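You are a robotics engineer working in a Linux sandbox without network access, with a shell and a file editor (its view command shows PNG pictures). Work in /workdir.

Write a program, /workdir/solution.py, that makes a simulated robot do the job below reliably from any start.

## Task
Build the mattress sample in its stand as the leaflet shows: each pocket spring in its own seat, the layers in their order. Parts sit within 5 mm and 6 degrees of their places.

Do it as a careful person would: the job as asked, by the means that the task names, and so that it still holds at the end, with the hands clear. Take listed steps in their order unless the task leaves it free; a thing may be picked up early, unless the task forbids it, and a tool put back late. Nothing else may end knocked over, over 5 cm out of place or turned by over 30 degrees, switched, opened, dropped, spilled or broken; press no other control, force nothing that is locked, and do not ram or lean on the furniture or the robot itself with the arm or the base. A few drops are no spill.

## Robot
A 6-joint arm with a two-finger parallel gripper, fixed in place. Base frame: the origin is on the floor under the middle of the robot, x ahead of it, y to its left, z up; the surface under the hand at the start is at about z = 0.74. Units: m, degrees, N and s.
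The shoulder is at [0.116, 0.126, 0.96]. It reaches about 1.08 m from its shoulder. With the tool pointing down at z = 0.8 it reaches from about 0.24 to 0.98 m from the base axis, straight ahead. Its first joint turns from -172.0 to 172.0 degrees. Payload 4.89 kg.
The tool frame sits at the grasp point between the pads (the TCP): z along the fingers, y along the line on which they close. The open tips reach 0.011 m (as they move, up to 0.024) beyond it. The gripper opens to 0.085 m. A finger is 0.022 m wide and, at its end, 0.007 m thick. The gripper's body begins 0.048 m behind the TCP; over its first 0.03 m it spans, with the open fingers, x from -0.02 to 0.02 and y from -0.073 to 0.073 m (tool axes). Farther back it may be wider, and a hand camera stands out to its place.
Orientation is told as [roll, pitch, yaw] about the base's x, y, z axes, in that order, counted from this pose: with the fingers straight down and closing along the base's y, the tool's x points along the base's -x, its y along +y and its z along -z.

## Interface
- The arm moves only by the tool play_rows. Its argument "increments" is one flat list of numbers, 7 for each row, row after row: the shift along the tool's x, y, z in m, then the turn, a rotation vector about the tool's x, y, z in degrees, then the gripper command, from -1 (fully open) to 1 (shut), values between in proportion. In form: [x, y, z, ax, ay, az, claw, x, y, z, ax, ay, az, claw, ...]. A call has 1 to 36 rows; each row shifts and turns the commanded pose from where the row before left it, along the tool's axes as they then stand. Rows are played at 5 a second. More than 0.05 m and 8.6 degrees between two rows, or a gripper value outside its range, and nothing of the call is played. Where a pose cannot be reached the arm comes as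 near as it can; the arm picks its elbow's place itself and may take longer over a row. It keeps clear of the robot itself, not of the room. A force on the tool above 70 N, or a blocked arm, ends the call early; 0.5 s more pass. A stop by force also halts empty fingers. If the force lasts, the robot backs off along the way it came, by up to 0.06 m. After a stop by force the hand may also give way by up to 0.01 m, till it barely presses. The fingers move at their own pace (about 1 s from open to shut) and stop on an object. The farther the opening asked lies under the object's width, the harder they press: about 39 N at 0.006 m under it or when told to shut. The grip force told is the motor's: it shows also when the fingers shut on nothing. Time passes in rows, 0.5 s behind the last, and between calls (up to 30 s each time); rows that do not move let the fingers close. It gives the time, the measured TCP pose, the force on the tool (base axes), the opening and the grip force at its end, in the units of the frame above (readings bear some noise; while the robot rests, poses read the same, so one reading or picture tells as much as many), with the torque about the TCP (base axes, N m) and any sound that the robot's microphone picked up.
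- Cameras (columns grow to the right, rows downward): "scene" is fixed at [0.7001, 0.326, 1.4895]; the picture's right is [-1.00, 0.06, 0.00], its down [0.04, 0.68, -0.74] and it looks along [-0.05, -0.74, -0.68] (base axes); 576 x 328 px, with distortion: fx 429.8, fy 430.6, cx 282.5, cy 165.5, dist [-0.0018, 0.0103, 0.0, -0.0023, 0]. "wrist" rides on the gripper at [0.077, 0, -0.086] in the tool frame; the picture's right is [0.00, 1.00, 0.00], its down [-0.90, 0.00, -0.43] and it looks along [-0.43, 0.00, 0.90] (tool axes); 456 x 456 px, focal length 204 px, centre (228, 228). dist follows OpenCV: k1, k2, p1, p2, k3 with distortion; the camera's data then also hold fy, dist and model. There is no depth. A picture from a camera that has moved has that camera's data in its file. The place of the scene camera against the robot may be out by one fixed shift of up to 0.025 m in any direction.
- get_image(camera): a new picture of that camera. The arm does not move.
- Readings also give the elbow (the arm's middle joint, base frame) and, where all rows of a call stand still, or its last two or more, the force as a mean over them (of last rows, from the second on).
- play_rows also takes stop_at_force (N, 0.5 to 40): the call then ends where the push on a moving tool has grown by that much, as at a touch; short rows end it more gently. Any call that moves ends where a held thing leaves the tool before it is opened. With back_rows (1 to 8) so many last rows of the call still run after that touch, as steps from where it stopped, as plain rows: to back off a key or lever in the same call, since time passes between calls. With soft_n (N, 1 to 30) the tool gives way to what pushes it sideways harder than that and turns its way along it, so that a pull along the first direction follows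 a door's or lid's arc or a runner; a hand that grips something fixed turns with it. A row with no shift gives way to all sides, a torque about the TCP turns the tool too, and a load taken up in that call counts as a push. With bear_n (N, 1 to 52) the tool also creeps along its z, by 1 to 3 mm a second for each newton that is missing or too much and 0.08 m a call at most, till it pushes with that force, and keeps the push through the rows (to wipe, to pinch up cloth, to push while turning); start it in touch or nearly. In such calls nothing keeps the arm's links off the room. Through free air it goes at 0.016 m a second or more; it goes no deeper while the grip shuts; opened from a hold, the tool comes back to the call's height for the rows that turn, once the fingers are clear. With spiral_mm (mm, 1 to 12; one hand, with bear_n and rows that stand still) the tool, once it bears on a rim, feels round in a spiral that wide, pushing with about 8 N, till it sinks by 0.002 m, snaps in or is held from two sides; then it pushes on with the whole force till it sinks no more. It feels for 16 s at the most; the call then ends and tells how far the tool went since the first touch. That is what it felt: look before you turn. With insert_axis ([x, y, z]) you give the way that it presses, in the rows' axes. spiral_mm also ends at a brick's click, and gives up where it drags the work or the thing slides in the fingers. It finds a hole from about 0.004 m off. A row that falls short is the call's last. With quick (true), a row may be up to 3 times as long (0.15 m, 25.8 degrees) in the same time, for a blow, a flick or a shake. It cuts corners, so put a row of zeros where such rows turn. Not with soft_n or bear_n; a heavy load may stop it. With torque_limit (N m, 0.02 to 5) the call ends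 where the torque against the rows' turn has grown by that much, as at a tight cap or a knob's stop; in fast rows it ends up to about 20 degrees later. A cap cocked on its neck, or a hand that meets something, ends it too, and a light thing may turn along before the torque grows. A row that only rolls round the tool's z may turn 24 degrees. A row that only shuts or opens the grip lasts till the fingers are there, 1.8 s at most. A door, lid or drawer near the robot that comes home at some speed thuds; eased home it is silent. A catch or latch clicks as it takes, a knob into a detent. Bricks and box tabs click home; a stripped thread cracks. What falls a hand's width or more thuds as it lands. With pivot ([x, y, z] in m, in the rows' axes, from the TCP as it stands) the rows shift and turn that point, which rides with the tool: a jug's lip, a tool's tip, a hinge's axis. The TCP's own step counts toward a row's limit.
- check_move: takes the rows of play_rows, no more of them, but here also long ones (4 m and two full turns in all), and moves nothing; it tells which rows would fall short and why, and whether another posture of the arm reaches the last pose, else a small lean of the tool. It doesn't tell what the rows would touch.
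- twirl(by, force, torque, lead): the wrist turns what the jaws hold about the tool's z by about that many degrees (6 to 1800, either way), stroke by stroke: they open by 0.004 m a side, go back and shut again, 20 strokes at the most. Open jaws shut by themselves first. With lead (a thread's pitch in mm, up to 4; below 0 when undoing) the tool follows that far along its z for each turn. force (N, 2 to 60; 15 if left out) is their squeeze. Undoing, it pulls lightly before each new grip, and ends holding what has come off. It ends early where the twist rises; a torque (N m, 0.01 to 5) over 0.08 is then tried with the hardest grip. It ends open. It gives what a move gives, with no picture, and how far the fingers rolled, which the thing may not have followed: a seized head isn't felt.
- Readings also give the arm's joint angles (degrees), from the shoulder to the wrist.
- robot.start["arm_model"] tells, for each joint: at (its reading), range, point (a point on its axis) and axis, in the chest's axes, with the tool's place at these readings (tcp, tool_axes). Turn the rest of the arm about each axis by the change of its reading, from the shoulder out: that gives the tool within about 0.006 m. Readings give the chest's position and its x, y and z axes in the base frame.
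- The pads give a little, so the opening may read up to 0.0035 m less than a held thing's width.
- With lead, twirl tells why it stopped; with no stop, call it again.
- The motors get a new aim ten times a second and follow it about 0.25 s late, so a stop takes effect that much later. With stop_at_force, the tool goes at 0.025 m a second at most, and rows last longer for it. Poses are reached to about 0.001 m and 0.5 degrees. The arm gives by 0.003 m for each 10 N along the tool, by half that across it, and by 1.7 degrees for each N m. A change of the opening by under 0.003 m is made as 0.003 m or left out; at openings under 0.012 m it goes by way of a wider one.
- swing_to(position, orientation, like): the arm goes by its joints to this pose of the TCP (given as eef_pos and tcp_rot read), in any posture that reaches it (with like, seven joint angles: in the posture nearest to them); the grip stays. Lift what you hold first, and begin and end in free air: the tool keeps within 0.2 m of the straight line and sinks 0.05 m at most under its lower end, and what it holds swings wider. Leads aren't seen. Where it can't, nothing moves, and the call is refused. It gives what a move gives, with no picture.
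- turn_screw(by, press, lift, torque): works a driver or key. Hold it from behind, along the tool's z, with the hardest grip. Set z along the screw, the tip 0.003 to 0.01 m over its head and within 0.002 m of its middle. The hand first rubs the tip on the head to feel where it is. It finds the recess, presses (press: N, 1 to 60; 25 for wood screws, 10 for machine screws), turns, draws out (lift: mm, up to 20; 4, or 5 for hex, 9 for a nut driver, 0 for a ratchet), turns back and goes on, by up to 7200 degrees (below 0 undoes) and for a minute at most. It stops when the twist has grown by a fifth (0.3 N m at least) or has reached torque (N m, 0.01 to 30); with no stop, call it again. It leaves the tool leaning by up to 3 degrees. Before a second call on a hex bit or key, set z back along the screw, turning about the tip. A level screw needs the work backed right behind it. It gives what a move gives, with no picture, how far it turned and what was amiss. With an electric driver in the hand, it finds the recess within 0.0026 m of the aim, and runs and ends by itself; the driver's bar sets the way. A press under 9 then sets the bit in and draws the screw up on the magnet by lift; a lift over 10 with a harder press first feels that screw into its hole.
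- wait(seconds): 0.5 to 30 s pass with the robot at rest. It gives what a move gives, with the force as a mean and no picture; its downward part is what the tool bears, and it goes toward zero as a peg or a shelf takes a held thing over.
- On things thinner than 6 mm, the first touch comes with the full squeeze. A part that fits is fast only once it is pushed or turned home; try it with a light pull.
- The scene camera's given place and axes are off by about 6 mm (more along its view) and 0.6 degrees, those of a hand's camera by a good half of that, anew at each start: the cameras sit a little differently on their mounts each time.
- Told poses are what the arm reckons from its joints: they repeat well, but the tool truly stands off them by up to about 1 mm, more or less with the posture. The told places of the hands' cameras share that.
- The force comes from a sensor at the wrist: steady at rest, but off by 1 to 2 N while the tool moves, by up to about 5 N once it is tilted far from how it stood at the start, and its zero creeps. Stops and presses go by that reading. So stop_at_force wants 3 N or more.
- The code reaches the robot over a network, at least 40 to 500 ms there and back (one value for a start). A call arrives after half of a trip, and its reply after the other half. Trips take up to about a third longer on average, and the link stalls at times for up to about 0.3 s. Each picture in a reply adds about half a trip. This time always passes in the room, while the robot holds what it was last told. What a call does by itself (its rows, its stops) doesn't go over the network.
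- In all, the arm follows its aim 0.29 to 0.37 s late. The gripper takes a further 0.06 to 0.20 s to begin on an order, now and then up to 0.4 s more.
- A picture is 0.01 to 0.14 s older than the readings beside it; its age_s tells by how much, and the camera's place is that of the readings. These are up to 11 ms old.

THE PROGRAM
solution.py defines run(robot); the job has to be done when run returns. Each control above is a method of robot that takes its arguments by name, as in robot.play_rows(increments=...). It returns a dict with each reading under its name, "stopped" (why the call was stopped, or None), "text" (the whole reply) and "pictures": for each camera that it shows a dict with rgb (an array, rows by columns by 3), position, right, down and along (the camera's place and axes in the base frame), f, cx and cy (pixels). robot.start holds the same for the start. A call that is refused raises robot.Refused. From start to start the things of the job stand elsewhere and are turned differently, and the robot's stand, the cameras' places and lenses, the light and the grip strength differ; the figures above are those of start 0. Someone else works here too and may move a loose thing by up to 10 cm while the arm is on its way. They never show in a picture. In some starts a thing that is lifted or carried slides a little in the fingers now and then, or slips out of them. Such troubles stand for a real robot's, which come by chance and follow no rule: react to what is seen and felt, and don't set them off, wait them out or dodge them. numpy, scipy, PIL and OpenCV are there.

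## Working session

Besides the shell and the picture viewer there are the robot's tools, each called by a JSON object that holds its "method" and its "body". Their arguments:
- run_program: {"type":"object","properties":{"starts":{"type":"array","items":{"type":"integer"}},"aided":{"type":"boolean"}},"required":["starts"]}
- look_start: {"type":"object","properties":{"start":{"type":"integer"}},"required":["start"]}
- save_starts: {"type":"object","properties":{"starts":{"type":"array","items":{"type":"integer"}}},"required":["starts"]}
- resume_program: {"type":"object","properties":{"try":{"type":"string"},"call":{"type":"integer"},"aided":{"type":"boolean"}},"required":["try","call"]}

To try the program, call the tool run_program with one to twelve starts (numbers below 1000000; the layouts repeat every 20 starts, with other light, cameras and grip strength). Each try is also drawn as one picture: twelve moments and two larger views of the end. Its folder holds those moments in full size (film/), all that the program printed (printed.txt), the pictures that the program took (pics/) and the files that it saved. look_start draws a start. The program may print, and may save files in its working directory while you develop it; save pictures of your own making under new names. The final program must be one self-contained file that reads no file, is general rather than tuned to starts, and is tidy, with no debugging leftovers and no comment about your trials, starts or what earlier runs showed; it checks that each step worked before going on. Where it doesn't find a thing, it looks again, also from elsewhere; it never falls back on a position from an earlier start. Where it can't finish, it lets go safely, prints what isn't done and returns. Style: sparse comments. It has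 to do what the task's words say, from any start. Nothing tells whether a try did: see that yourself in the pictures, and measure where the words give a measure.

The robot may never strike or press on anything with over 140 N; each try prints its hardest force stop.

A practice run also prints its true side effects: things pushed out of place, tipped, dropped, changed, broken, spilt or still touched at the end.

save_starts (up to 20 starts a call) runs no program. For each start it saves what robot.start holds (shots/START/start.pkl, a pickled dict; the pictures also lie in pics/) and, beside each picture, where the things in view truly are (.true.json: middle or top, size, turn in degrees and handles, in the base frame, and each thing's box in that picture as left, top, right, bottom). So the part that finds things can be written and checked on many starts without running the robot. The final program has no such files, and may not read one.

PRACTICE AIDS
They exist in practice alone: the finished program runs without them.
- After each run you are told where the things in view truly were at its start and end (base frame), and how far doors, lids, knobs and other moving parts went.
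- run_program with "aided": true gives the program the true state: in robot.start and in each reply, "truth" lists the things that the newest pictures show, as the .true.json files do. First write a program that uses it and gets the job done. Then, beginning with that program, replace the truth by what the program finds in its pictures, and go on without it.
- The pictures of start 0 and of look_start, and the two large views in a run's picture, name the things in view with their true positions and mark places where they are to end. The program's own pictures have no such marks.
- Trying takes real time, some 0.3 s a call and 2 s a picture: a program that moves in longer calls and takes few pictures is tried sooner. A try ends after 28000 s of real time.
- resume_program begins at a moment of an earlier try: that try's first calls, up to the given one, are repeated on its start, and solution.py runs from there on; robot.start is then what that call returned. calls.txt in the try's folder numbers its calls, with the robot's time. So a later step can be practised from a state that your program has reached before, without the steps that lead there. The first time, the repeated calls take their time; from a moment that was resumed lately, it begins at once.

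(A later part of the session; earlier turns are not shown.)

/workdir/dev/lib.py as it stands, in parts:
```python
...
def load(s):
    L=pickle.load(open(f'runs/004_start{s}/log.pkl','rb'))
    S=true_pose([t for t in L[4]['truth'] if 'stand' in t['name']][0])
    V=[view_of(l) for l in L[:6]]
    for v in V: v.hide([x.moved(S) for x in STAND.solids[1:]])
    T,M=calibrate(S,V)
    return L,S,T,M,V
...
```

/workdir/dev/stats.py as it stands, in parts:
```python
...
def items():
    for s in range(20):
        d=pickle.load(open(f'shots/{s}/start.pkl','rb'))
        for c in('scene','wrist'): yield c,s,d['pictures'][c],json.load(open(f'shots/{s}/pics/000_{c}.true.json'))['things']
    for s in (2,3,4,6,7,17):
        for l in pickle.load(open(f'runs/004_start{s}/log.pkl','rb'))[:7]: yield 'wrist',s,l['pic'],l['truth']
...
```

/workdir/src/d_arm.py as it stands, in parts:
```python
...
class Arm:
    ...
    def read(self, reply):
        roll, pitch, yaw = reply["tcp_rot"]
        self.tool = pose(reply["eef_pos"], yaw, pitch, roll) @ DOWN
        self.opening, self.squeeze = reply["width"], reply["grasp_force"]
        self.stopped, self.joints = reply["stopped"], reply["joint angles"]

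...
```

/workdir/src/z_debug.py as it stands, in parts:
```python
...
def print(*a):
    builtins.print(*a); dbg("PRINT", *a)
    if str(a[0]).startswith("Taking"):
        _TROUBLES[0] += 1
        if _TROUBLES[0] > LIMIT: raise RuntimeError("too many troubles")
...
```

{"method": "run_program", "body": {"starts": [1000,1001,1002,1003,1004,1005,1006,1007,1008,1009,1010,1011], "aided": false}}

```text
start 1000: the program ran to its end; ended at 476 s after 199 calls; force stops 0; side effects: none; picture: runs/045_start1000/film.png
truly, at the start (base frame, m): base foam middle [0.899, -0.203, 0.752], turned 139.0 degrees; pocket spring middle [0.695, -0.525, 0.79], turned -47.0 degrees; pocket spring middle [0.739, -0.42, 0.79], turned 4.0 degrees; pocket spring middle [0.66, -0.606, 0.79], turned 107.0 degrees; pocket spring middle [0.57, -0.556, 0.79], turned 158.0 degrees; felt pad middle [0.306, -0.693, 0.748], turned 74.0 degrees; latex layer middle [0.786, -0.238, 0.752], turned -42.0 degrees; quilted top middle [0.432, -0.573, 0.753], turned -44.0 degrees
truly, at the end (base frame, m): base foam middle [0.582, -0.367, 0.774], turned 45.0 degrees; pocket spring middle [0.64, -0.31, 0.83], turned -47.0 degrees; pocket spring middle [0.602, -0.348, 0.83], turned 4.0 degrees; pocket spring middle [0.563, -0.386, 0.83], turned 107.0 degrees; pocket spring middle [0.524, -0.425, 0.83], turned 173.0 degrees; felt pad middle [0.581, -0.368, 0.888], turned 45.0 degrees; latex layer middle [0.581, -0.368, 0.908], turned -135.0 degrees; quilted top middle [0.582, -0.367, 0.933], turned 45.0 degrees; sample stand middle [0.58, -0.367, 0.831], turned -135.0 degrees; leaflet middle [0.834, -0.644, 0.873], turned -134.0 degrees
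The sample is built.

start 1001: the program ran to its end; ended at 387 s after 198 calls; force stops 0; side effects: none; picture: runs/045_start1001/film.png
truly, at the start (base frame, m): base foam middle [0.551, 0.531, 0.752], turned 46.0 degrees; pocket spring middle [0.71, 0.224, 0.79], turned 116.0 degrees; pocket spring middle [0.797, 0.24, 0.79], turned 85.0 degrees; pocket spring middle [0.762, 0.13, 0.79], turned 92.0 degrees; pocket spring middle [0.705, 0.051, 0.79], turned 176.0 degrees; felt pad middle [0.659, -0.246, 0.748], turned -134.0 degrees; latex layer middle [0.583, 0.372, 0.752], turned 0.0 degrees; quilted top middle [0.61, -0.066, 0.753], turned 5.0 degrees; sample stand middle [0.57, 0.15, 0.831], turned -90.0 degrees
truly, at the end (base frame, m): base foam middle [0.571, 0.149, 0.774], turned 90.0 degrees; pocket spring middle [0.57, 0.231, 0.83], turned 147.0 degrees; pocket spring middle [0.569, 0.123, 0.83], turned 85.0 degrees; pocket spring middle [0.57, 0.177, 0.83], turned 92.0 degrees; pocket spring middle [0.57, 0.067, 0.83], turned 176.0 degrees; felt pad middle [0.57, 0.149, 0.888], turned -90.0 degrees; latex layer middle [0.57, 0.151, 0.908], turned -90.0 degrees; quilted top middle [0.57, 0.15, 0.933], turned 90.0 degrees; sample stand middle [0.57, 0.15, 0.831], turned -90.0 degrees; leaflet middle [0.955, 0.113, 0.873], turned -95.0 degrees
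The sample is built.

start 1002: the program ran to its end; ended at 445 s after 224 calls; force stops 0; side effects: none; picture: runs/045_start1002/film.png
truly, at the start (base frame, m): base foam middle [0.778, -0.239, 0.752], turned -49.0 degrees; pocket spring middle [0.639, -0.5, 0.79], turned 91.0 degrees; pocket spring middle [0.72, -0.459, 0.79], turned -167.0 degrees; pocket spring middle [0.57, -0.659, 0.79], turned -118.0 degrees; pocket spring middle [0.672, -0.603, 0.79], turned -73.0 degrees; felt pad middle [0.235, -0.652, 0.748], turned -59.0 degrees; latex layer middle [0.74, -0.35, 0.752], turned -41.0 degrees; quilted top middle [0.349, -0.603, 0.753], turned -47.0 degrees
truly, at the end (base frame, m): base foam middle [0.51, -0.439, 0.774], turned -135.0 degrees; pocket spring middle [0.567, -0.381, 0.83], turned 90.0 degrees; pocket spring middle [0.53, -0.419, 0.83], turned 157.0 degrees; pocket spring middle [0.491, -0.457, 0.83], turned -118.0 degrees; pocket spring middle [0.452, -0.495, 0.83], turned -89.0 degrees; felt pad middle [0.51, -0.439, 0.888], turned 45.0 degrees; latex layer middle [0.51, -0.438, 0.908], turned -135.0 degrees; quilted top middle [0.509, -0.439, 0.933], turned 45.0 degrees; sample stand middle [0.509, -0.438, 0.831], turned -135.0 degrees
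Taking stock again: the blue spring slipped out of the fingers.
The sample is built.

start 1003: the program ran to its end; ended at 567 s after 279 calls; force stops 0; side effects: none; picture: runs/045_start1003/film.png
truly, at the start (base frame, m): base foam middle [0.77, -0.167, 0.752], turned 95.0 degrees; pocket spring middle [0.638, -0.398, 0.79], turned -40.0 degrees; pocket spring middle [0.741, -0.461, 0.79], turned -170.0 degrees; pocket spring middle [0.549, -0.635, 0.79], turned -129.0 degrees; pocket spring middle [0.556, -0.527, 0.79], turned 78.0 degrees; felt pad middle [0.211, -0.654, 0.748], turned 97.0 degrees; latex layer middle [0.625, -0.242, 0.752], turned -46.0 degrees; quilted top middle [0.361, -0.573, 0.753], turned -44.0 degrees; sample stand middle [0.474, -0.403, 0.831], turned -135.0 degrees
truly, at the end (base frame, m): base foam middle [0.474, -0.404, 0.774], turned 45.0 degrees; pocket spring middle [0.532, -0.347, 0.83], turned -55.0 degrees; pocket spring middle [0.454, -0.423, 0.83], turned 180.0 degrees; pocket spring middle [0.494, -0.385, 0.83], turned -129.0 degrees; pocket spring middle [0.416, -0.461, 0.83], turned 78.0 degrees; felt pad middle [0.473, -0.404, 0.888], turned 45.0 degrees; latex layer middle [0.474, -0.403, 0.908], turned -135.0 degrees; quilted top middle [0.473, -0.403, 0.933], turned 45.0 degrees; sample stand middle [0.474, -0.403, 0.831], turned -135.0 degrees
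Taking stock again: the blue spring slipped out of the fingers.
Taking stock again: the blue spring slipped out of the fingers.
Taking stock again: the quilted top slipped out of the fingers.
The sample is built.

start 1004: the program ran to its end; ended at 366 s after 194 calls; force stops 0; side effects: none; picture: runs/045_start1004/film.png
truly, at the start (base frame, m): base foam middle [0.627, 0.483, 0.752], turned -151.0 degrees; pocket spring middle [0.715, 0.126, 0.79], turned -9.0 degrees; pocket spring middle [0.731, 0.219, 0.79], turned 7.0 degrees; pocket spring middle [0.772, 0.019, 0.79], turned -81.0 degrees; pocket spring middle [0.69, 0.043, 0.79], turned -35.0 degrees; felt pad middle [0.672, -0.23, 0.748], turned 163.0 degrees; latex layer middle [0.621, 0.31, 0.752], turned 0.0 degrees; quilted top middle [0.663, -0.104, 0.753], turned -1.0 degrees; sample stand middle [0.57, 0.1, 0.831], turned -90.0 degrees
truly, at the end (base frame, m): base foam middle [0.57, 0.099, 0.774], turned 90.0 degrees; pocket spring middle [0.569, 0.18, 0.83], turned 6.0 degrees; pocket spring middle [0.569, 0.127, 0.83], turned 7.0 degrees; pocket spring middle [0.569, 0.073, 0.83], turned -111.0 degrees; pocket spring middle [0.569, 0.018, 0.83], turned -49.0 degrees; felt pad middle [0.57, 0.1, 0.888], turned -90.0 degrees; latex layer middle [0.571, 0.1, 0.908], turned -90.0 degrees; quilted top middle [0.57, 0.101, 0.933], turned 90.0 degrees; sample stand middle [0.57, 0.1, 0.831], turned -90.0 degrees
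The sample is built.

start 1005: the program ran to its end; ended at 478 s after 214 calls; force stops 0; side effects: none; picture: runs/045_start1005/film.png
truly, at the start (base frame, m): base foam middle [0.458, -0.756, 0.752], turned -37.0 degrees; pocket spring middle [0.181, -0.686, 0.79], turned -108.0 degrees; pocket spring middle [-0.008, -0.796, 0.79], turned -121.0 degrees; pocket spring middle [-0.045, -0.698, 0.79], turned 18.0 degrees; pocket spring middle [0.178, -0.772, 0.79], turned -12.0 degrees; felt pad middle [-0.247, -0.618, 0.748], turned 91.0 degrees; latex layer middle [0.261, -0.659, 0.752], turned -89.0 degrees; quilted top middle [-0.161, -0.627, 0.753], turned -86.0 degrees; sample stand middle [0.05, -0.57, 0.831], turned 180.0 degrees
truly, at the end (base frame, m): base foam middle [0.049, -0.571, 0.774], turned 0.0 degrees; pocket spring middle [0.131, -0.571, 0.83], turned -91.0 degrees; pocket spring middle [0.023, -0.57, 0.83], turned -120.0 degrees; pocket spring middle [0.077, -0.57, 0.83], turned 17.0 degrees; pocket spring middle [-0.031, -0.57, 0.83], turned -26.0 degrees; felt pad middle [0.051, -0.569, 0.888], turned 180.0 degrees; latex layer middle [0.05, -0.571, 0.908], turned -180.0 degrees; quilted top middle [0.05, -0.569, 0.933], turned 0.0 degrees; sample stand middle [0.05, -0.57, 0.831], turned 180.0 degrees
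Taking stock again: the white spring is not where it was seen.
The sample is built.

start 1006: the program ran to its end; ended at 462 s after 216 calls; force stops 0; side effects: none; picture: runs/045_start1006/film.png
truly, at the start (base frame, m): base foam middle [0.77, -0.114, 0.752], turned -47.0 degrees; pocket spring middle [0.698, -0.431, 0.79], turned 169.0 degrees; pocket spring middle [0.777, -0.368, 0.79], turned -142.0 degrees; pocket spring middle [0.76, -0.484, 0.79], turned -130.0 degrees; pocket spring middle [0.605, -0.548, 0.79], turned 43.0 degrees; felt pad middle [0.4, -0.677, 0.748], turned -25.0 degrees; latex layer middle [0.818, -0.276, 0.752], turned -46.0 degrees; quilted top middle [0.459, -0.551, 0.753], turned 139.0 degrees
truly, at the end (base frame, m): base foam middle [0.58, -0.366, 0.774], turned -135.0 degrees; pocket spring middle [0.639, -0.309, 0.83], turned -146.0 degrees; pocket spring middle [0.601, -0.346, 0.83], turned -142.0 degrees; pocket spring middle [0.561, -0.384, 0.83], turned -130.0 degrees; pocket spring middle [0.523, -0.424, 0.83], turned 42.0 degrees; felt pad middle [0.58, -0.369, 0.888], turned 45.0 degrees; latex layer middle [0.58, -0.367, 0.908], turned -135.0 degrees; quilted top middle [0.579, -0.367, 0.933], turned -135.0 degrees; sample stand middle [0.58, -0.367, 0.831], turned -135.0 degrees
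Taking stock again: the base foam is not where it was seen.
The sample is built.

start 1007: the program ran to its end; ended at 402 s after 194 calls; force stops 0; side effects: none; picture: runs/045_start1007/film.png
truly, at the start (base frame, m): base foam middle [0.714, -0.241, 0.752], turned -60.0 degrees; pocket spring middle [0.624, -0.603, 0.79], turned 155.0 degrees; pocket spring middle [0.491, -0.631, 0.79], turned -12.0 degrees; pocket spring middle [0.776, -0.448, 0.79], turned -96.0 degrees; pocket spring middle [0.582, -0.714, 0.79], turned 15.0 degrees; felt pad middle [0.328, -0.767, 0.748], turned -35.0 degrees; latex layer middle [0.579, -0.28, 0.752], turned -41.0 degrees; quilted top middle [0.43, -0.722, 0.753], turned -47.0 degrees; sample stand middle [0.474, -0.474, 0.831], turned -135.0 degrees
truly, at the end (base frame, m): base foam middle [0.474, -0.475, 0.774], turned -135.0 degrees; pocket spring middle [0.532, -0.417, 0.83], turned 170.0 degrees; pocket spring middle [0.493, -0.455, 0.83], turned -11.0 degrees; pocket spring middle [0.454, -0.493, 0.83], turned -111.0 degrees; pocket spring middle [0.417, -0.531, 0.83], turned 0.0 degrees; felt pad middle [0.475, -0.473, 0.888], turned 45.0 degrees; latex layer middle [0.474, -0.474, 0.908], turned -135.0 degrees; quilted top middle [0.474, -0.474, 0.933], turned 45.0 degrees; sample stand middle [0.474, -0.474, 0.831], turned -135.0 degrees
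The sample is built.

start 1008: the program ran to its end; ended at 397 s after 196 calls; force stops 0; side effects: none; picture: runs/045_start1008/film.png
truly, at the start (base frame, m): base foam middle [0.865, -0.179, 0.752], turned 9.0 degrees; pocket spring middle [0.556, -0.557, 0.79], turned -46.0 degrees; pocket spring middle [0.715, -0.407, 0.79], turned 77.0 degrees; pocket spring middle [0.772, -0.473, 0.79], turned -27.0 degrees; pocket spring middle [0.668, -0.494, 0.79], turned 114.0 degrees; felt pad middle [0.239, -0.638, 0.748], turned 3.0 degrees; latex layer middle [0.755, -0.322, 0.752], turned -47.0 degrees; quilted top middle [0.423, -0.581, 0.753], turned -51.0 degrees
truly, at the end (base frame, m): base foam middle [0.544, -0.404, 0.774], turned 45.0 degrees; pocket spring middle [0.562, -0.383, 0.83], turned 77.0 degrees; pocket spring middle [0.525, -0.421, 0.83], turned -27.0 degrees; pocket spring middle [0.6, -0.345, 0.83], turned 129.0 degrees; felt pad middle [0.544, -0.404, 0.888], turned 45.0 degrees; latex layer middle [0.544, -0.402, 0.908], turned -135.0 degrees; quilted top middle [0.544, -0.404, 0.933], turned 45.0 degrees; sample stand middle [0.545, -0.403, 0.831], turned -135.0 degrees
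The sample is built.

start 1009: the program ran to its end; ended at 730 s after 308 calls; force stops 0; side effects: none; picture: runs/045_start1009/film.png
truly, at the start (base frame, m): base foam middle [0.401, -0.654, 0.752], turned -84.0 degrees; pocket spring middle [0.064, -0.811, 0.79], turned 102.0 degrees; pocket spring middle [0.196, -0.684, 0.79], turned -18.0 degrees; pocket spring middle [0.07, -0.695, 0.79], turned 15.0 degrees; pocket spring middle [-0.019, -0.744, 0.79], turned -18.0 degrees; felt pad middle [-0.23, -0.475, 0.748], turned 93.0 degrees; latex layer middle [0.306, -0.587, 0.752], turned -90.0 degrees; quilted top middle [-0.134, -0.594, 0.753], turned -89.0 degrees; sample stand middle [0.1, -0.57, 0.831], turned 180.0 degrees
truly, at the end (base frame, m): base foam middle [0.101, -0.569, 0.774], turned 180.0 degrees; pocket spring middle [0.02, -0.569, 0.83], turned 86.0 degrees; pocket spring middle [0.128, -0.569, 0.83], turned -18.0 degrees; pocket spring middle [0.075, -0.568, 0.83], turned 15.0 degrees; pocket spring middle [0.182, -0.569, 0.83], turned -74.0 degrees; felt pad middle [0.099, -0.57, 0.888], turned 0.0 degrees; latex layer middle [0.1, -0.57, 0.908], turned -180.0 degrees; quilted top middle [0.1, -0.57, 0.933], turned 0.0 degrees; sample stand middle [0.1, -0.57, 0.831], turned 180.0 degrees
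Taking stock again: the base foam slipped out of the fingers.
Taking stock again: the base foam is not in the fingers as it was taken.
Taking stock again: the base foam slipped out of the fingers.
Taking stock again: the white spring slipped out of the fingers.
The sample is built.

start 1010: the program ran to its end; ended at 456 s after 246 calls; force stops 0; side effects: none; picture: runs/045_start1010/film.png
truly, at the start (base frame, m): base foam middle [0.833, -0.05, 0.752], turned 124.0 degrees; pocket spring middle [0.578, -0.556, 0.79], turned -162.0 degrees; pocket spring middle [0.716, -0.334, 0.79], turned 82.0 degrees; pocket spring middle [0.614, -0.441, 0.79], turned -53.0 degrees; pocket spring middle [0.306, -0.689, 0.79], turned -171.0 degrees; felt pad middle [0.381, -0.588, 0.748], turned -41.0 degrees; latex layer middle [0.678, -0.183, 0.752], turned -45.0 degrees; quilted top middle [0.457, -0.545, 0.753], turned -45.0 degrees; sample stand middle [0.545, -0.332, 0.831], turned -135.0 degrees
truly, at the end (base frame, m): base foam middle [0.544, -0.333, 0.774], turned 45.0 degrees; pocket spring middle [0.602, -0.275, 0.83], turned -131.0 degrees; pocket spring middle [0.525, -0.352, 0.83], turned 67.0 degrees; pocket spring middle [0.563, -0.314, 0.83], turned -53.0 degrees; pocket spring middle [0.486, -0.39, 0.83], turned -141.0 degrees; felt pad middle [0.545, -0.333, 0.888], turned 45.0 degrees; latex layer middle [0.545, -0.332, 0.908], turned 45.0 degrees; quilted top middle [0.546, -0.333, 0.933], turned 45.0 degrees; sample stand middle [0.545, -0.332, 0.831], turned -135.0 degrees; leaflet middle [0.803, -0.606, 0.873], turned -138.0 degrees
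The sample is built.

start 1011: the program ran to its end; ended at 431 s after 196 calls; force stops 0; side effects: none; picture: runs/045_start1011/film.png
truly, at the start (base frame, m): base foam middle [0.525, 0.39, 0.752], turned -1.0 degrees; pocket spring middle [0.793, -0.069, 0.79], turned -166.0 degrees; pocket spring middle [0.74, 0.176, 0.79], turned -52.0 degrees; pocket spring middle [0.789, 0.054, 0.79], turned -4.0 degrees; pocket spring middle [0.704, -0.086, 0.79], turned -130.0 degrees; felt pad middle [0.578, -0.346, 0.748], turned 151.0 degrees; latex layer middle [0.65, 0.274, 0.752], turned 5.0 degrees; quilted top middle [0.665, -0.192, 0.753], turned -11.0 degrees; sample stand middle [0.57, 0.05, 0.831], turned -90.0 degrees
truly, at the end (base frame, m): base foam middle [0.57, 0.05, 0.774], turned -90.0 degrees; pocket spring middle [0.57, -0.03, 0.83], turned 179.0 degrees; pocket spring middle [0.572, 0.078, 0.83], turned -52.0 degrees; pocket spring middle [0.571, 0.024, 0.83], turned -5.0 degrees; pocket spring middle [0.572, 0.132, 0.83], turned -101.0 degrees; felt pad middle [0.571, 0.051, 0.888], turned -90.0 degrees; latex layer middle [0.57, 0.05, 0.908], turned -90.0 degrees; quilted top middle [0.571, 0.051, 0.933], turned 90.0 degrees; sample stand middle [0.57, 0.05, 0.831], turned -90.0 degrees
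The sample is built.
```

```bash
cd /workdir && ls runs/045_start1008 runs/045_start1008/film && ls runs/045_start1008/pics | tail -8 && python3 -c "
from PIL import Image
print(Image.open('runs/045_start1008/film.png').size)
import glob
for f in sorted(glob.glob('runs/045_start1008/film/*'))[-4:]: print(f, Image.open(f).size)
"; cat runs/045_start1008/printed.txt
```

```text
runs/045_start1008:
calls.txt
film
film.png
pics
printed.txt
solution.py

runs/045_start1008/film:
00_0s.png
01_14s.png
02_45s.png
03_62s.png
04_92s.png
05_116s.png
06_151s.png
07_180s.png
08_226s.png
09_270s.png
10_349s.png
11_397s.png
215_wrist.json
215_wrist.png
220_wrist.json
220_wrist.png
225_wrist.json
225_wrist.png
231_wrist.json
231_wrist.png
(1280, 1000)
runs/045_start1008/film/08_226s.png (640, 400)
runs/045_start1008/film/09_270s.png (640, 400)
runs/045_start1008/film/10_349s.png (640, 400)
runs/045_start1008/film/11_397s.png (640, 400)
The sample is built.
```

View /workdir/runs/045_start1008/film.png

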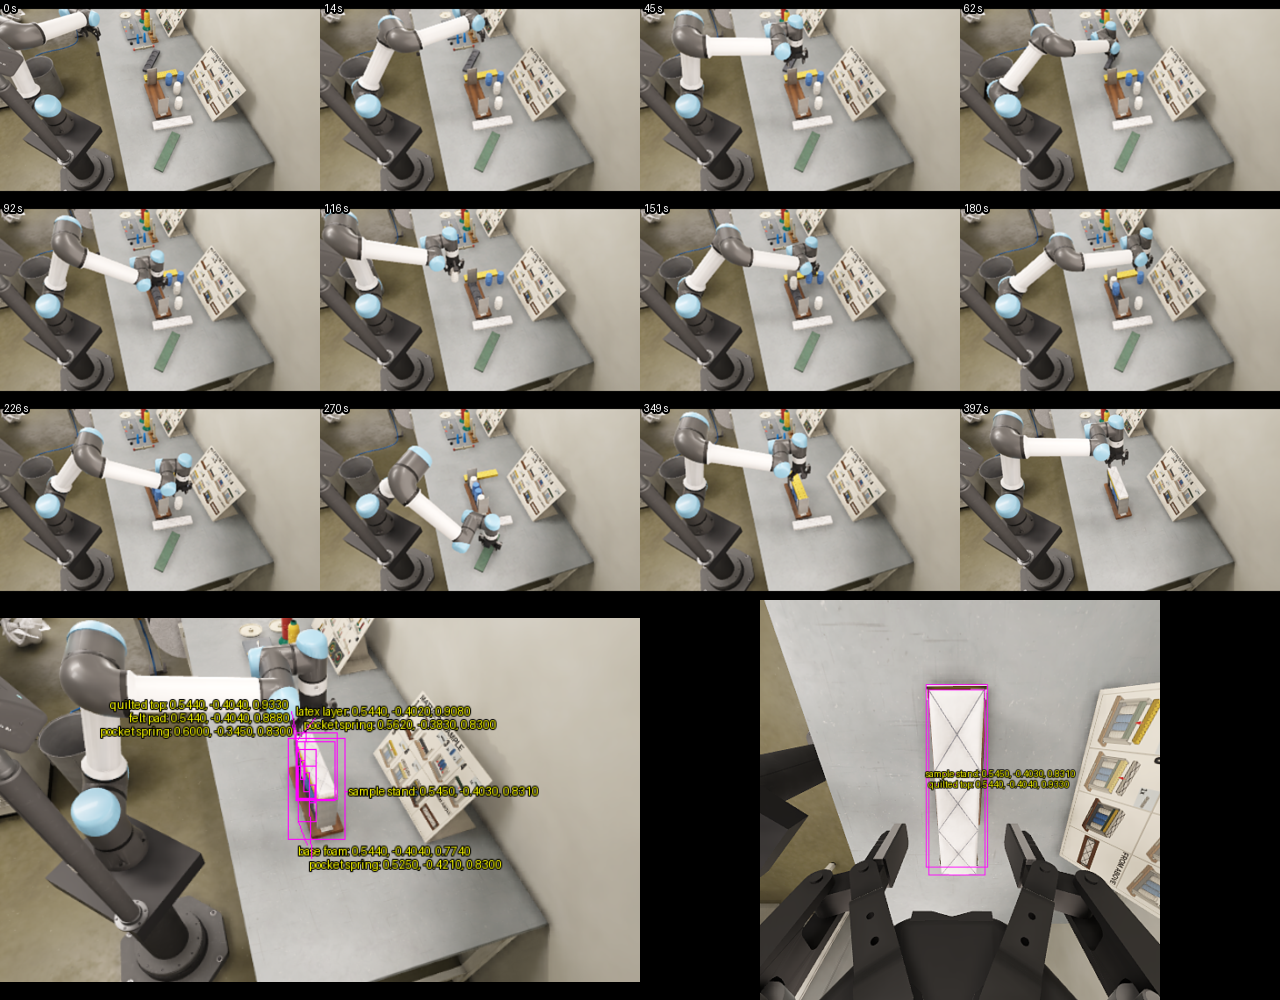

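```bash
cd /workdir && sed -n 1,12p runs/045_start1008/calls.txt | cut -c1-220; echo ...; sed -n 120,150p runs/045_start1008/calls.txt | cut -c1-200; ls runs/045_start1008/pics | grep png | tr '\n' ' '
```

```text
1 1.3 s play_rows
2 1.5 s get_image
3 2.3 s check_move
4 8.7 s play_rows
5 8.9 s get_image
6 9.6 s check_move
7 13.6 s play_rows
8 13.8 s get_image
9 14.1 s check_move
10 18.3 s play_rows
11 18.5 s get_image
12 18.9 s check_move
...
120 237.5 s check_move
121 241.3 s play_rows
122 242.5 s play_rows
123 247.9 s play_rows
124 248.1 s get_image
125 249.5 s play_rows
126 251.4 s play_rows
127 251.6 s get_image
128 256.5 s play_rows
129 258.3 s play_rows
130 258.4 s get_image
131 259.4 s check_move
132 264.8 s play_rows
133 264.9 s get_image
134 266.2 s play_rows
135 270.4 s play_rows
136 270.6 s get_image
137 273.2 s play_rows
138 274.8 s play_rows
139 275.5 s check_move
140 283.1 s play_rows
141 283.2 s get_image
142 283.6 s check_move
143 286.6 s play_rows
144 287.8 s play_rows
145 289.4 s play_rows
146 289.5 s get_image
147 290.8 s play_rows
148 294.0 s play_rows
149 297.8 s play_rows
150 299.6 s play_rows
000_scene.png 000_wrist.png 002_scene.png 006_wrist.png 009_wrist.png 013_wrist.png 017_wrist.png 021_wrist.png 025_wrist.png 030_wrist.png 034_wrist.png 041_wrist.png 047_wrist.png 054_wrist.png 058_wrist.png 062_wrist.png 068_wrist.png 074_wrist.png 077_wrist.png 081_wrist.png 084_wrist.png 088_wrist.png 094_wrist.png 100_wrist.png 104_wrist.png 107_wrist.png 111_wrist.png 114_wrist.png 120_wrist.png 126_wrist.png 129_wrist.png 132_wrist.png 137_wrist.png 141_wrist.png 146_wrist.png 152_wrist.png 155_wrist.png 159_wrist.png 162_wrist.png 166_wrist.png 171_wrist.png 177_wrist.png 182_wrist.png 187_wrist.png 190_wrist.png 196_wrist.png 201_wrist.png 206_wrist.png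 211_wrist.png 215_wrist.png 220_wrist.png 225_wrist.png 231_wrist.png 
```

```bash
cd /workdir && cat runs/045_start1008/pics/146_wrist.json | head -40 | tr -d '\n ' ; echo; cat > dev/seats.py <<'EOF'
import sys, glob, json, numpy as np, cv2
from PIL import Image
ST={1000:(.58,-.367,-135),1001:(.57,.15,-90),1002:(.509,-.438,-135),1003:(.474,-.403,-135),1004:(.57,.1,-90),1005:(.05,-.57,180),1006:(.58,-.367,-135),1007:(.474,-.474,-135),1008:(.545,-.403,-135),1009:(.1,-.57,180),1010:(.545,-.332,-135),1011:(.57,.05,-90)}
def proj(c,P):
    d=P-np.array(c['position']); z=d@np.array(c['along'])
    return np.c_[c['cx']+c['f']*(d@np.array(c['right']))/z, c['cy']+c['f']*(d@np.array(c['down']))/z]
tiles=[]
for s,(x,y,a) in ST.items():
    u=np.array([np.cos(np.radians(a)),np.sin(np.radians(a)),0])
    P=np.array([[x,y,0.88]])+np.outer([-.081,-.027,.027,.081],u)
    best=None
    for f in sorted(glob.glob(f'runs/045_start{s}/pics/*_wrist.png')):
        c=json.load(open(f[:-3]+'json')); c=c.get('camera',c)
        im=np.array(Image.open(f).convert('RGB')); q=proj(c,P)
        if (q<12).any() or (q>444).any(): continue
        col=np.array([im[int(v)-3:int(v)+4,int(h)-3:int(h)+4].reshape(-1,3).mean(0) for h,v in q])
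        blue=col[:,2]-col[:,0]>35; white=(col.min(1)>130)&(np.ptp(col,axis=1)<45)
        if blue[1] and blue[2] and white[0] and white[3]: best=(f,im,q)
    if best is None: print(s,'none'); tiles.append(np.zeros((330,330,3),np.uint8)); continue
    f,im,q=best; im=im.copy(); print(s,f)
    for h,v in q: cv2.drawMarker(im,(int(h),int(v)),(255,0,0),cv2.MARKER_CROSS,8,1)
    im=cv2.resize(im,(330,330),interpolation=cv2.INTER_AREA); cv2.putText(im,str(s),(4,18),0,0.6,(255,255,0),2); tiles.append(im)
Image.fromarray(np.vstack([np.hstack(tiles[i:i+4]) for i in range(0,12,4)])).save('pics/final_seats.png')
EOF
python3 dev/seats.py
```

```text
{"position":[0.6333,-0.4982,1.0694],"right":[0.7077,-0.7065,0.001],"down":[-0.6377,-0.6381,0.4314],"along":[-0.3042,-0.3059,-0.9021],"f":204.2,"cx":228.0,"cy":228.0,"age_s":0.047}
1000 none
1001 none
1002 runs/045_start1002/pics/204_wrist.png
1003 none
1004 none
1005 none
1006 runs/045_start1006/pics/195_wrist.png
1007 runs/045_start1007/pics/172_wrist.png
1008 runs/045_start1008/pics/171_wrist.png
1009 runs/045_start1009/pics/284_wrist.png
1010 none
1011 none
```

```bash
cd /workdir && python3 - <<'EOF'
import re
s=open('dev/seats.py').read()
a=s.index("        if (q<12)"); b=s.index("    if best is None")
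s=s[:a]+"""        if (q<12).any() or (q>444).any(): continue
        hsv=cv2.cvtColor(im,cv2.COLOR_RGB2HSV)
        mid=q.mean(0); r=int(np.linalg.norm(q[0]-q[3])*0.45)+4
        box=hsv[max(int(mid[1])-r,0):int(mid[1])+r,max(int(mid[0])-r,0):int(mid[0])+r]
        col=[hsv[int(v)-3:int(v)+4,int(h)-3:int(h)+4].reshape(-1,3).mean(0) for h,v in q]
        blue=[95<c_[0]<125 and c_[1]>60 for c_ in col]; white=[c_[1]<50 and c_[2]>170 for c_ in col]
        sc=2*(int(blue[1])+int(blue[2]))+int(white[0])+int(white[3])
        if best is None or sc>=top: best,top=(f,im,q),sc
"""+s[b:]
s=s.replace("print(s,f)","print(s,f,top)")
open('dev/seats.py','w').write(s)
EOF
python3 dev/seats.py
```

```text
1000 runs/045_start1000/pics/175_wrist.png 5
1001 runs/045_start1001/pics/173_wrist.png 5
1002 runs/045_start1002/pics/204_wrist.png 5
1003 runs/045_start1003/pics/229_wrist.png 5
1004 runs/045_start1004/pics/168_wrist.png 5
1005 runs/045_start1005/pics/194_wrist.png 5
1006 runs/045_start1006/pics/195_wrist.png 6
1007 runs/045_start1007/pics/172_wrist.png 6
1008 runs/045_start1008/pics/171_wrist.png 6
1009 runs/045_start1009/pics/284_wrist.png 6
1010 runs/045_start1010/pics/193_wrist.png 5
1011 runs/045_start1011/pics/175_wrist.png 5
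```

View /workdir/pics/final_seats.png

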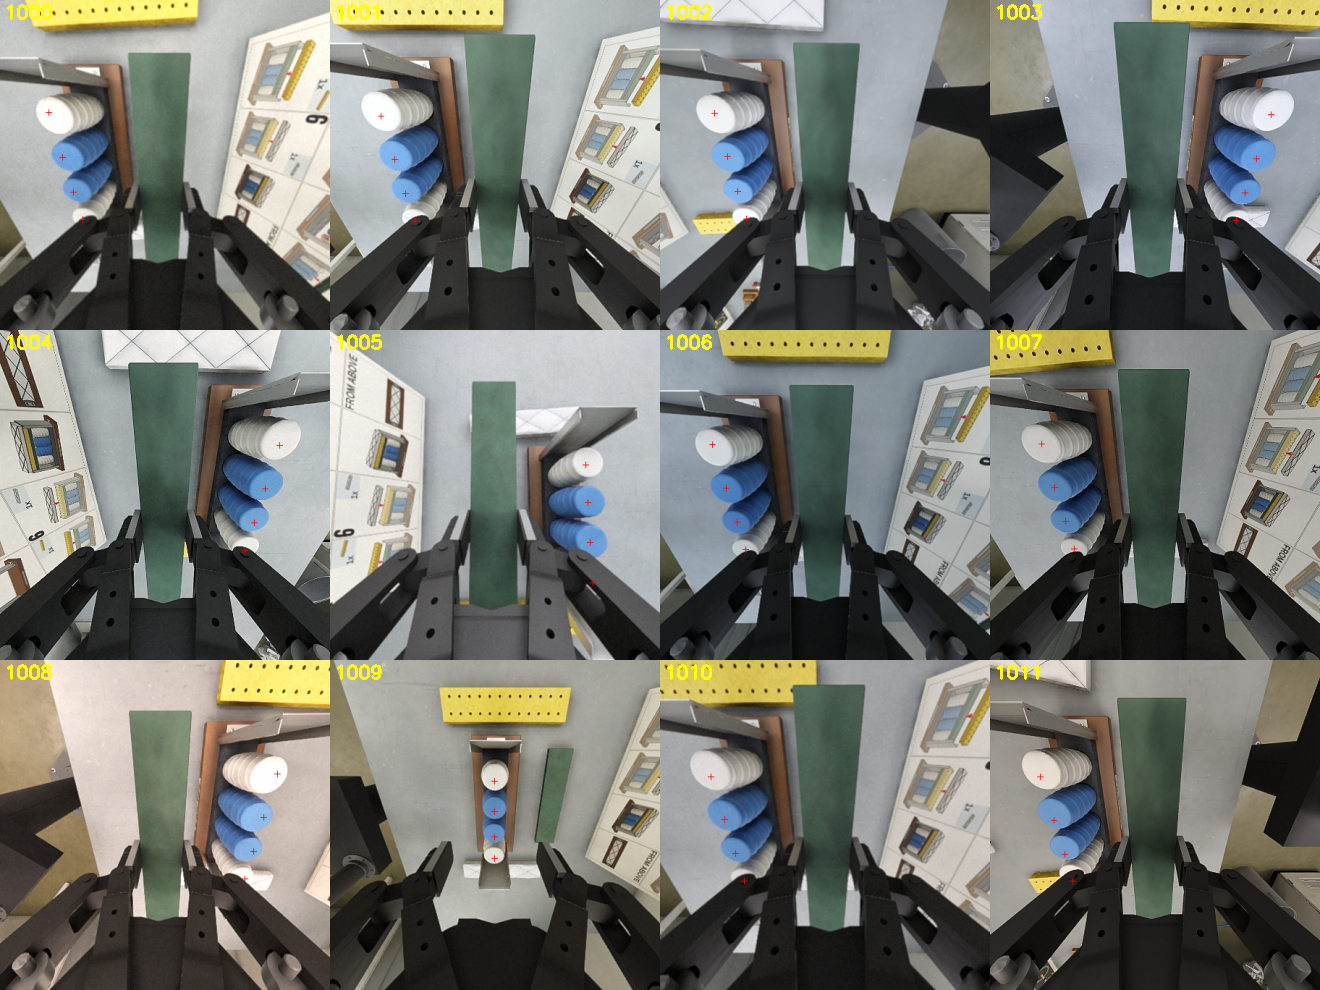

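{"method": "run_program", "body": {"starts": [2012,2013,2014,2015,2016,2017,2018,2019,3005,3009,3003,3014], "aided": false}}

```text
start 2012: the program ran to its end; ended at 399 s after 195 calls; force stops 0; side effects: none; picture: runs/046_start2012/film.png
truly, at the start (base frame, m): base foam middle [0.857, -0.225, 0.752], turned 178.0 degrees; pocket spring middle [0.561, -0.634, 0.79], turned -168.0 degrees; pocket spring middle [0.629, -0.46, 0.79], turned -146.0 degrees; pocket spring middle [0.493, -0.704, 0.79], turned -32.0 degrees; pocket spring middle [0.54, -0.5, 0.79], turned 169.0 degrees; felt pad middle [0.317, -0.724, 0.748], turned -27.0 degrees; latex layer middle [0.72, -0.345, 0.752], turned -48.0 degrees; quilted top middle [0.337, -0.578, 0.753], turned 137.0 degrees
truly, at the end (base frame, m): base foam middle [0.475, -0.404, 0.774], turned -135.0 degrees; pocket spring middle [0.417, -0.462, 0.83], turned 178.0 degrees; pocket spring middle [0.494, -0.385, 0.83], turned -146.0 degrees; pocket spring middle [0.456, -0.422, 0.83], turned -32.0 degrees; pocket spring middle [0.533, -0.346, 0.83], turned -176.0 degrees; felt pad middle [0.475, -0.403, 0.888], turned 45.0 degrees; latex layer middle [0.474, -0.404, 0.908], turned -135.0 degrees; quilted top middle [0.474, -0.403, 0.933], turned -135.0 degrees; sample stand middle [0.474, -0.403, 0.831], turned -135.0 degrees
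The sample is built.

start 2013: the program ran to its end; ended at 363 s after 194 calls; force stops 0; side effects: none; picture: runs/046_start2013/film.png
truly, at the start (base frame, m): base foam middle [0.667, 0.431, 0.752], turned -162.0 degrees; pocket spring middle [0.806, 0.14, 0.79], turned -68.0 degrees; pocket spring middle [0.721, 0.12, 0.79], turned -31.0 degrees; pocket spring middle [0.694, -0.013, 0.79], turned 168.0 degrees; pocket spring middle [0.78, -0.077, 0.79], turned -26.0 degrees; felt pad middle [0.628, -0.386, 0.748], turned 138.0 degrees; latex layer middle [0.636, 0.257, 0.752], turned 4.0 degrees; quilted top middle [0.561, -0.18, 0.753], turned 7.0 degrees; sample stand middle [0.57, 0.05, 0.831], turned -90.0 degrees
truly, at the end (base frame, m): base foam middle [0.571, 0.05, 0.774], turned 90.0 degrees; pocket spring middle [0.571, 0.131, 0.83], turned -39.0 degrees; pocket spring middle [0.571, 0.023, 0.83], turned -31.0 degrees; pocket spring middle [0.571, 0.077, 0.83], turned 168.0 degrees; pocket spring middle [0.57, -0.031, 0.83], turned -44.0 degrees; felt pad middle [0.571, 0.049, 0.888], turned 90.0 degrees; latex layer middle [0.57, 0.049, 0.908], turned -90.0 degrees; quilted top middle [0.571, 0.049, 0.933], turned 90.0 degrees; sample stand middle [0.57, 0.05, 0.831], turned -90.0 degrees
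The sample is built.

start 2014: the program ran to its end; ended at 570 s after 262 calls; force stops 0; side effects: none; picture: runs/046_start2014/film.png
truly, at the start (base frame, m): base foam middle [0.439, -0.615, 0.752], turned -82.0 degrees; pocket spring middle [0.2, -0.712, 0.79], turned 165.0 degrees; pocket spring middle [0.099, -0.764, 0.79], turned 162.0 degrees; pocket spring middle [0.216, -0.796, 0.79], turned 16.0 degrees; pocket spring middle [0.013, -0.732, 0.79], turned 107.0 degrees; felt pad middle [-0.317, -0.692, 0.748], turned -175.0 degrees; latex layer middle [0.31, -0.631, 0.752], turned -91.0 degrees; quilted top middle [-0.118, -0.542, 0.753], turned -87.0 degrees
truly, at the end (base frame, m): base foam middle [0.101, -0.571, 0.774], turned -180.0 degrees; pocket spring middle [0.129, -0.572, 0.83], turned 163.0 degrees; pocket spring middle [0.075, -0.572, 0.83], turned 1.0 degrees; pocket spring middle [0.021, -0.571, 0.83], turned 106.0 degrees; felt pad middle [0.1, -0.571, 0.888], turned 0.0 degrees; latex layer middle [0.1, -0.571, 0.908], turned -180.0 degrees; quilted top middle [0.1, -0.57, 0.933], turned 180.0 degrees; sample stand middle [0.1, -0.57, 0.831], turned -180.0 degrees
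The sample is built.

start 2015: the program ran to its end; ended at 467 s after 248 calls; force stops 0; side effects: none; picture: runs/046_start2015/film.png
truly, at the start (base frame, m): base foam middle [0.548, -0.737, 0.752], turned 99.0 degrees; pocket spring middle [0.174, -0.775, 0.79], turned 155.0 degrees; pocket spring middle [0.266, -0.705, 0.79], turned -136.0 degrees; pocket spring middle [0.019, -0.817, 0.79], turned 112.0 degrees; pocket spring middle [0.019, -0.699, 0.79], turned 100.0 degrees; felt pad middle [-0.273, -0.584, 0.748], turned -96.0 degrees; latex layer middle [0.373, -0.639, 0.752], turned -84.0 degrees; quilted top middle [-0.103, -0.6, 0.753], turned -76.0 degrees
truly, at the end (base frame, m): base foam middle [0.15, -0.569, 0.774], turned 0.0 degrees; pocket spring middle [0.232, -0.569, 0.83], turned -174.0 degrees; pocket spring middle [0.177, -0.568, 0.83], turned -144.0 degrees; pocket spring middle [0.123, -0.569, 0.83], turned 111.0 degrees; pocket spring middle [0.069, -0.568, 0.83], turned 101.0 degrees; felt pad middle [0.151, -0.569, 0.888], turned 0.0 degrees; latex layer middle [0.15, -0.57, 0.908], turned -180.0 degrees; quilted top middle [0.149, -0.57, 0.933], turned 0.0 degrees; sample stand middle [0.15, -0.57, 0.831], turned -180.0 degrees
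Taking stock again: the base foam slipped out of the fingers.
Taking stock again: the blue spring slipped out of the fingers.
The blue spring stopped off its place; lifting it again.
The sample is built.

start 2016: the program ran to its end; ended at 444 s after 224 calls; force stops 0; side effects: none; picture: runs/046_start2016/film.png
truly, at the start (base frame, m): base foam middle [0.635, 0.545, 0.752], turned -154.0 degrees; pocket spring middle [0.759, 0.251, 0.79], turned -161.0 degrees; pocket spring middle [0.679, 0.271, 0.79], turned 70.0 degrees; pocket spring middle [0.765, 0.141, 0.79], turned 20.0 degrees; pocket spring middle [0.736, 0.022, 0.79], turned 86.0 degrees; felt pad middle [0.623, -0.218, 0.748], turned 163.0 degrees; latex layer middle [0.593, 0.381, 0.752], turned 171.0 degrees; quilted top middle [0.544, -0.055, 0.753], turned 1.0 degrees; sample stand middle [0.57, 0.15, 0.831], turned -90.0 degrees
truly, at the end (base frame, m): base foam middle [0.571, 0.149, 0.774], turned 90.0 degrees; pocket spring middle [0.572, 0.23, 0.83], turned 168.0 degrees; pocket spring middle [0.572, 0.175, 0.83], turned 71.0 degrees; pocket spring middle [0.572, 0.121, 0.83], turned 20.0 degrees; pocket spring middle [0.573, 0.067, 0.83], turned 106.0 degrees; felt pad middle [0.571, 0.15, 0.888], turned -90.0 degrees; latex layer middle [0.57, 0.15, 0.908], turned 90.0 degrees; quilted top middle [0.57, 0.15, 0.933], turned 90.0 degrees; sample stand middle [0.57, 0.15, 0.831], turned -90.0 degrees; leaflet middle [0.955, 0.162, 0.873], turned -87.0 degrees
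Taking stock again: the felt pad slipped out of the fingers.
The sample is built.

start 2017: the program ran to its end; ended at 368 s after 194 calls; force stops 0; side effects: none; picture: runs/046_start2017/film.png
truly, at the start (base frame, m): base foam middle [0.63, 0.409, 0.752], turned 157.0 degrees; pocket spring middle [0.693, -0.03, 0.79], turned -109.0 degrees; pocket spring middle [0.753, 0.129, 0.79], turned 66.0 degrees; pocket spring middle [0.739, -0.111, 0.79], turned -168.0 degrees; pocket spring middle [0.803, 0.013, 0.79], turned 150.0 degrees; felt pad middle [0.593, -0.358, 0.748], turned 27.0 degrees; latex layer middle [0.64, 0.217, 0.752], turned 0.0 degrees; quilted top middle [0.613, -0.225, 0.753], turned -2.0 degrees; pole cap middle [0.53, 0.645, 0.749], turned 0.0 degrees; thread guide bar middle [0.62, 0.56, 0.748], turned 0.0 degrees; cone spindle middle [0.59, 0.645, 0.787], turned 0.0 degrees; cone spindle middle [0.65, 0.645, 0.787], turned 0.0 degrees; upper pole middle [0.735, 0.635, 0.834], turned -90.0 degrees
truly, at the end (base frame, m): base foam middle [0.57, 0.001, 0.774], turned 90.0 degrees; pocket spring middle [0.57, 0.083, 0.83], turned -94.0 degrees; pocket spring middle [0.57, 0.029, 0.83], turned 66.0 degrees; pocket spring middle [0.571, -0.026, 0.83], turned -167.0 degrees; pocket spring middle [0.57, -0.08, 0.83], turned 135.0 degrees; felt pad middle [0.57, 0.001, 0.888], turned 90.0 degrees; latex layer middle [0.57, 0.0, 0.908], turned -90.0 degrees; quilted top middle [0.571, 0.0, 0.933], turned 90.0 degrees; sample stand middle [0.57, 0.0, 0.831], turned -90.0 degrees
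The sample is built.

start 2018: the program ran to its end; ended at 535 s after 273 calls; force stops 0; side effects: none; picture: runs/046_start2018/film.png
truly, at the start (base frame, m): base foam middle [0.765, -0.2, 0.752], turned 133.0 degrees; pocket spring middle [0.616, -0.426, 0.79], turned -44.0 degrees; pocket spring middle [0.721, -0.44, 0.79], turned 59.0 degrees; pocket spring middle [0.514, -0.526, 0.79], turned -49.0 degrees; pocket spring middle [0.566, -0.594, 0.79], turned 84.0 degrees; felt pad middle [0.495, -0.669, 0.748], turned 134.0 degrees; latex layer middle [0.715, -0.271, 0.752], turned -43.0 degrees; quilted top middle [0.251, -0.641, 0.753], turned -35.0 degrees; sample stand middle [0.509, -0.367, 0.831], turned -135.0 degrees
truly, at the end (base frame, m): base foam middle [0.51, -0.367, 0.774], turned 45.0 degrees; pocket spring middle [0.568, -0.31, 0.83], turned 45.0 degrees; pocket spring middle [0.491, -0.385, 0.83], turned 59.0 degrees; pocket spring middle [0.529, -0.348, 0.83], turned -80.0 degrees; pocket spring middle [0.453, -0.424, 0.83], turned 91.0 degrees; felt pad middle [0.509, -0.366, 0.888], turned -135.0 degrees; latex layer middle [0.509, -0.367, 0.908], turned -135.0 degrees; quilted top middle [0.509, -0.368, 0.933], turned 45.0 degrees; sample stand middle [0.509, -0.367, 0.831], turned -135.0 degrees
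Taking stock again: the white spring slipped out of the fingers.
Taking stock again: the felt pad is not where it was seen.
Taking stock again: the felt pad slipped out of the fingers.
The sample is built.

start 2019: the program ran to its end; ended at 393 s after 194 calls; force stops 0; side effects: none; picture: runs/046_start2019/film.png
truly, at the start (base frame, m): base foam middle [0.818, -0.233, 0.752], turned -52.0 degrees; pocket spring middle [0.571, -0.564, 0.79], turned -38.0 degrees; pocket spring middle [0.713, -0.502, 0.79], turned 33.0 degrees; pocket spring middle [0.691, -0.585, 0.79], turned -132.0 degrees; pocket spring middle [0.623, -0.633, 0.79], turned 166.0 degrees; felt pad middle [0.344, -0.728, 0.748], turned -52.0 degrees; latex layer middle [0.701, -0.304, 0.752], turned -55.0 degrees; quilted top middle [0.373, -0.61, 0.753], turned -39.0 degrees; sample stand middle [0.509, -0.438, 0.831], turned -135.0 degrees
truly, at the end (base frame, m): base foam middle [0.509, -0.44, 0.774], turned -135.0 degrees; pocket spring middle [0.568, -0.382, 0.83], turned 7.0 degrees; pocket spring middle [0.529, -0.421, 0.83], turned 29.0 degrees; pocket spring middle [0.49, -0.459, 0.83], turned -132.0 degrees; pocket spring middle [0.452, -0.498, 0.83], turned 150.0 degrees; felt pad middle [0.509, -0.439, 0.888], turned 45.0 degrees; latex layer middle [0.51, -0.438, 0.908], turned -135.0 degrees; quilted top middle [0.51, -0.438, 0.933], turned 45.0 degrees; sample stand middle [0.509, -0.438, 0.831], turned -135.0 degrees; leaflet middle [0.718, -0.771, 0.873], turned -137.0 degrees
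The sample is built.

start 3005: the program ran to its end; ended at 482 s after 244 calls; force stops 0; side effects: none; picture: runs/046_start3005/film.png
truly, at the start (base frame, m): base foam middle [0.458, -0.756, 0.752], turned -37.0 degrees; pocket spring middle [0.181, -0.686, 0.79], turned -108.0 degrees; pocket spring middle [-0.008, -0.796, 0.79], turned -121.0 degrees; pocket spring middle [-0.045, -0.698, 0.79], turned 18.0 degrees; pocket spring middle [0.178, -0.772, 0.79], turned -11.0 degrees; felt pad middle [-0.247, -0.618, 0.748], turned 91.0 degrees; latex layer middle [0.261, -0.659, 0.752], turned -89.0 degrees; quilted top middle [-0.161, -0.627, 0.753], turned -86.0 degrees
truly, at the end (base frame, m): base foam middle [0.049, -0.569, 0.774], turned 0.0 degrees; pocket spring middle [0.13, -0.569, 0.83], turned -121.0 degrees; pocket spring middle [0.023, -0.569, 0.83], turned -121.0 degrees; pocket spring middle [0.076, -0.569, 0.83], turned 15.0 degrees; pocket spring middle [-0.031, -0.568, 0.83], turned -26.0 degrees; felt pad middle [0.051, -0.571, 0.888], turned 180.0 degrees; latex layer middle [0.05, -0.57, 0.908], turned -180.0 degrees; quilted top middle [0.05, -0.57, 0.933], turned 0.0 degrees; sample stand middle [0.05, -0.57, 0.831], turned -180.0 degrees
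Taking stock again: the white spring is not where it was seen.
Taking stock again: the quilted top slipped out of the fingers.
The sample is built.

start 3009: the program ran to its end; ended at 459 s after 240 calls; force stops 0; side effects: none; picture: runs/046_start3009/film.png
truly, at the start (base frame, m): base foam middle [0.4, -0.654, 0.752], turned -84.0 degrees; pocket spring middle [0.064, -0.811, 0.79], turned 102.0 degrees; pocket spring middle [0.196, -0.684, 0.79], turned -18.0 degrees; pocket spring middle [0.07, -0.695, 0.79], turned 15.0 degrees; pocket spring middle [-0.02, -0.744, 0.79], turned -18.0 degrees; felt pad middle [-0.23, -0.475, 0.748], turned 92.0 degrees; latex layer middle [0.306, -0.587, 0.752], turned -90.0 degrees; quilted top middle [-0.134, -0.594, 0.753], turned -89.0 degrees
truly, at the end (base frame, m): base foam middle [0.1, -0.57, 0.774], turned -180.0 degrees; pocket spring middle [0.019, -0.57, 0.83], turned 87.0 degrees; pocket spring middle [0.127, -0.57, 0.83], turned -18.0 degrees; pocket spring middle [0.072, -0.569, 0.83], turned 15.0 degrees; pocket spring middle [0.181, -0.569, 0.83], turned -3.0 degrees; felt pad middle [0.1, -0.57, 0.888], turned 0.0 degrees; latex layer middle [0.1, -0.571, 0.908], turned 180.0 degrees; quilted top middle [0.1, -0.57, 0.933], turned 0.0 degrees; sample stand middle [0.1, -0.57, 0.831], turned 180.0 degrees
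The sample is built.

start 3003: the program ran to its end; ended at 581 s after 246 calls; force stops 0; side effects: none; picture: runs/046_start3003/film.png
truly, at the start (base frame, m): base foam middle [0.77, -0.167, 0.752], turned 95.0 degrees; pocket spring middle [0.638, -0.398, 0.79], turned -40.0 degrees; pocket spring middle [0.741, -0.461, 0.79], turned -170.0 degrees; pocket spring middle [0.549, -0.635, 0.79], turned -129.0 degrees; pocket spring middle [0.556, -0.527, 0.79], turned 78.0 degrees; felt pad middle [0.211, -0.654, 0.748], turned 97.0 degrees; latex layer middle [0.625, -0.242, 0.752], turned -46.0 degrees; quilted top middle [0.361, -0.573, 0.753], turned -44.0 degrees; sample stand middle [0.474, -0.403, 0.831], turned -135.0 degrees
truly, at the end (base frame, m): base foam middle [0.473, -0.404, 0.774], turned 45.0 degrees; pocket spring middle [0.531, -0.346, 0.83], turned -55.0 degrees; pocket spring middle [0.454, -0.423, 0.83], turned 175.0 degrees; pocket spring middle [0.493, -0.385, 0.83], turned -128.0 degrees; pocket spring middle [0.417, -0.462, 0.83], turned 63.0 degrees; felt pad middle [0.474, -0.403, 0.888], turned -135.0 degrees; latex layer middle [0.474, -0.403, 0.908], turned -135.0 degrees; quilted top middle [0.474, -0.403, 0.933], turned 45.0 degrees; sample stand middle [0.474, -0.403, 0.831], turned -135.0 degrees
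Taking stock again: the hand met something on its way down to the felt pad.
Taking stock again: the felt pad slipped out of the fingers.
The sample is built.

start 3014: the program ran to its end; ended at 467 s after 226 calls; force stops 0; side effects: none; picture: runs/046_start3014/film.png
truly, at the start (base frame, m): base foam middle [0.439, -0.615, 0.752], turned -82.0 degrees; pocket spring middle [0.2, -0.712, 0.79], turned 165.0 degrees; pocket spring middle [0.099, -0.764, 0.79], turned 162.0 degrees; pocket spring middle [0.215, -0.796, 0.79], turned 16.0 degrees; pocket spring middle [0.013, -0.732, 0.79], turned 107.0 degrees; felt pad middle [-0.318, -0.692, 0.748], turned -175.0 degrees; latex layer middle [0.31, -0.631, 0.752], turned -91.0 degrees; quilted top middle [-0.118, -0.542, 0.753], turned -87.0 degrees; sample stand middle [0.1, -0.57, 0.831], turned 180.0 degrees
truly, at the end (base frame, m): base foam middle [0.1, -0.57, 0.774], turned -180.0 degrees; pocket spring middle [0.182, -0.57, 0.83], turned -164.0 degrees; pocket spring middle [0.127, -0.57, 0.83], turned 163.0 degrees; pocket spring middle [0.074, -0.57, 0.83], turned 1.0 degrees; pocket spring middle [0.021, -0.569, 0.83], turned 106.0 degrees; felt pad middle [0.1, -0.571, 0.888], turned 0.0 degrees; latex layer middle [0.1, -0.57, 0.908], turned -180.0 degrees; quilted top middle [0.1, -0.57, 0.933], turned -180.0 degrees; sample stand middle [0.1, -0.57, 0.831], turned 180.0 degrees
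The sample is built.
```

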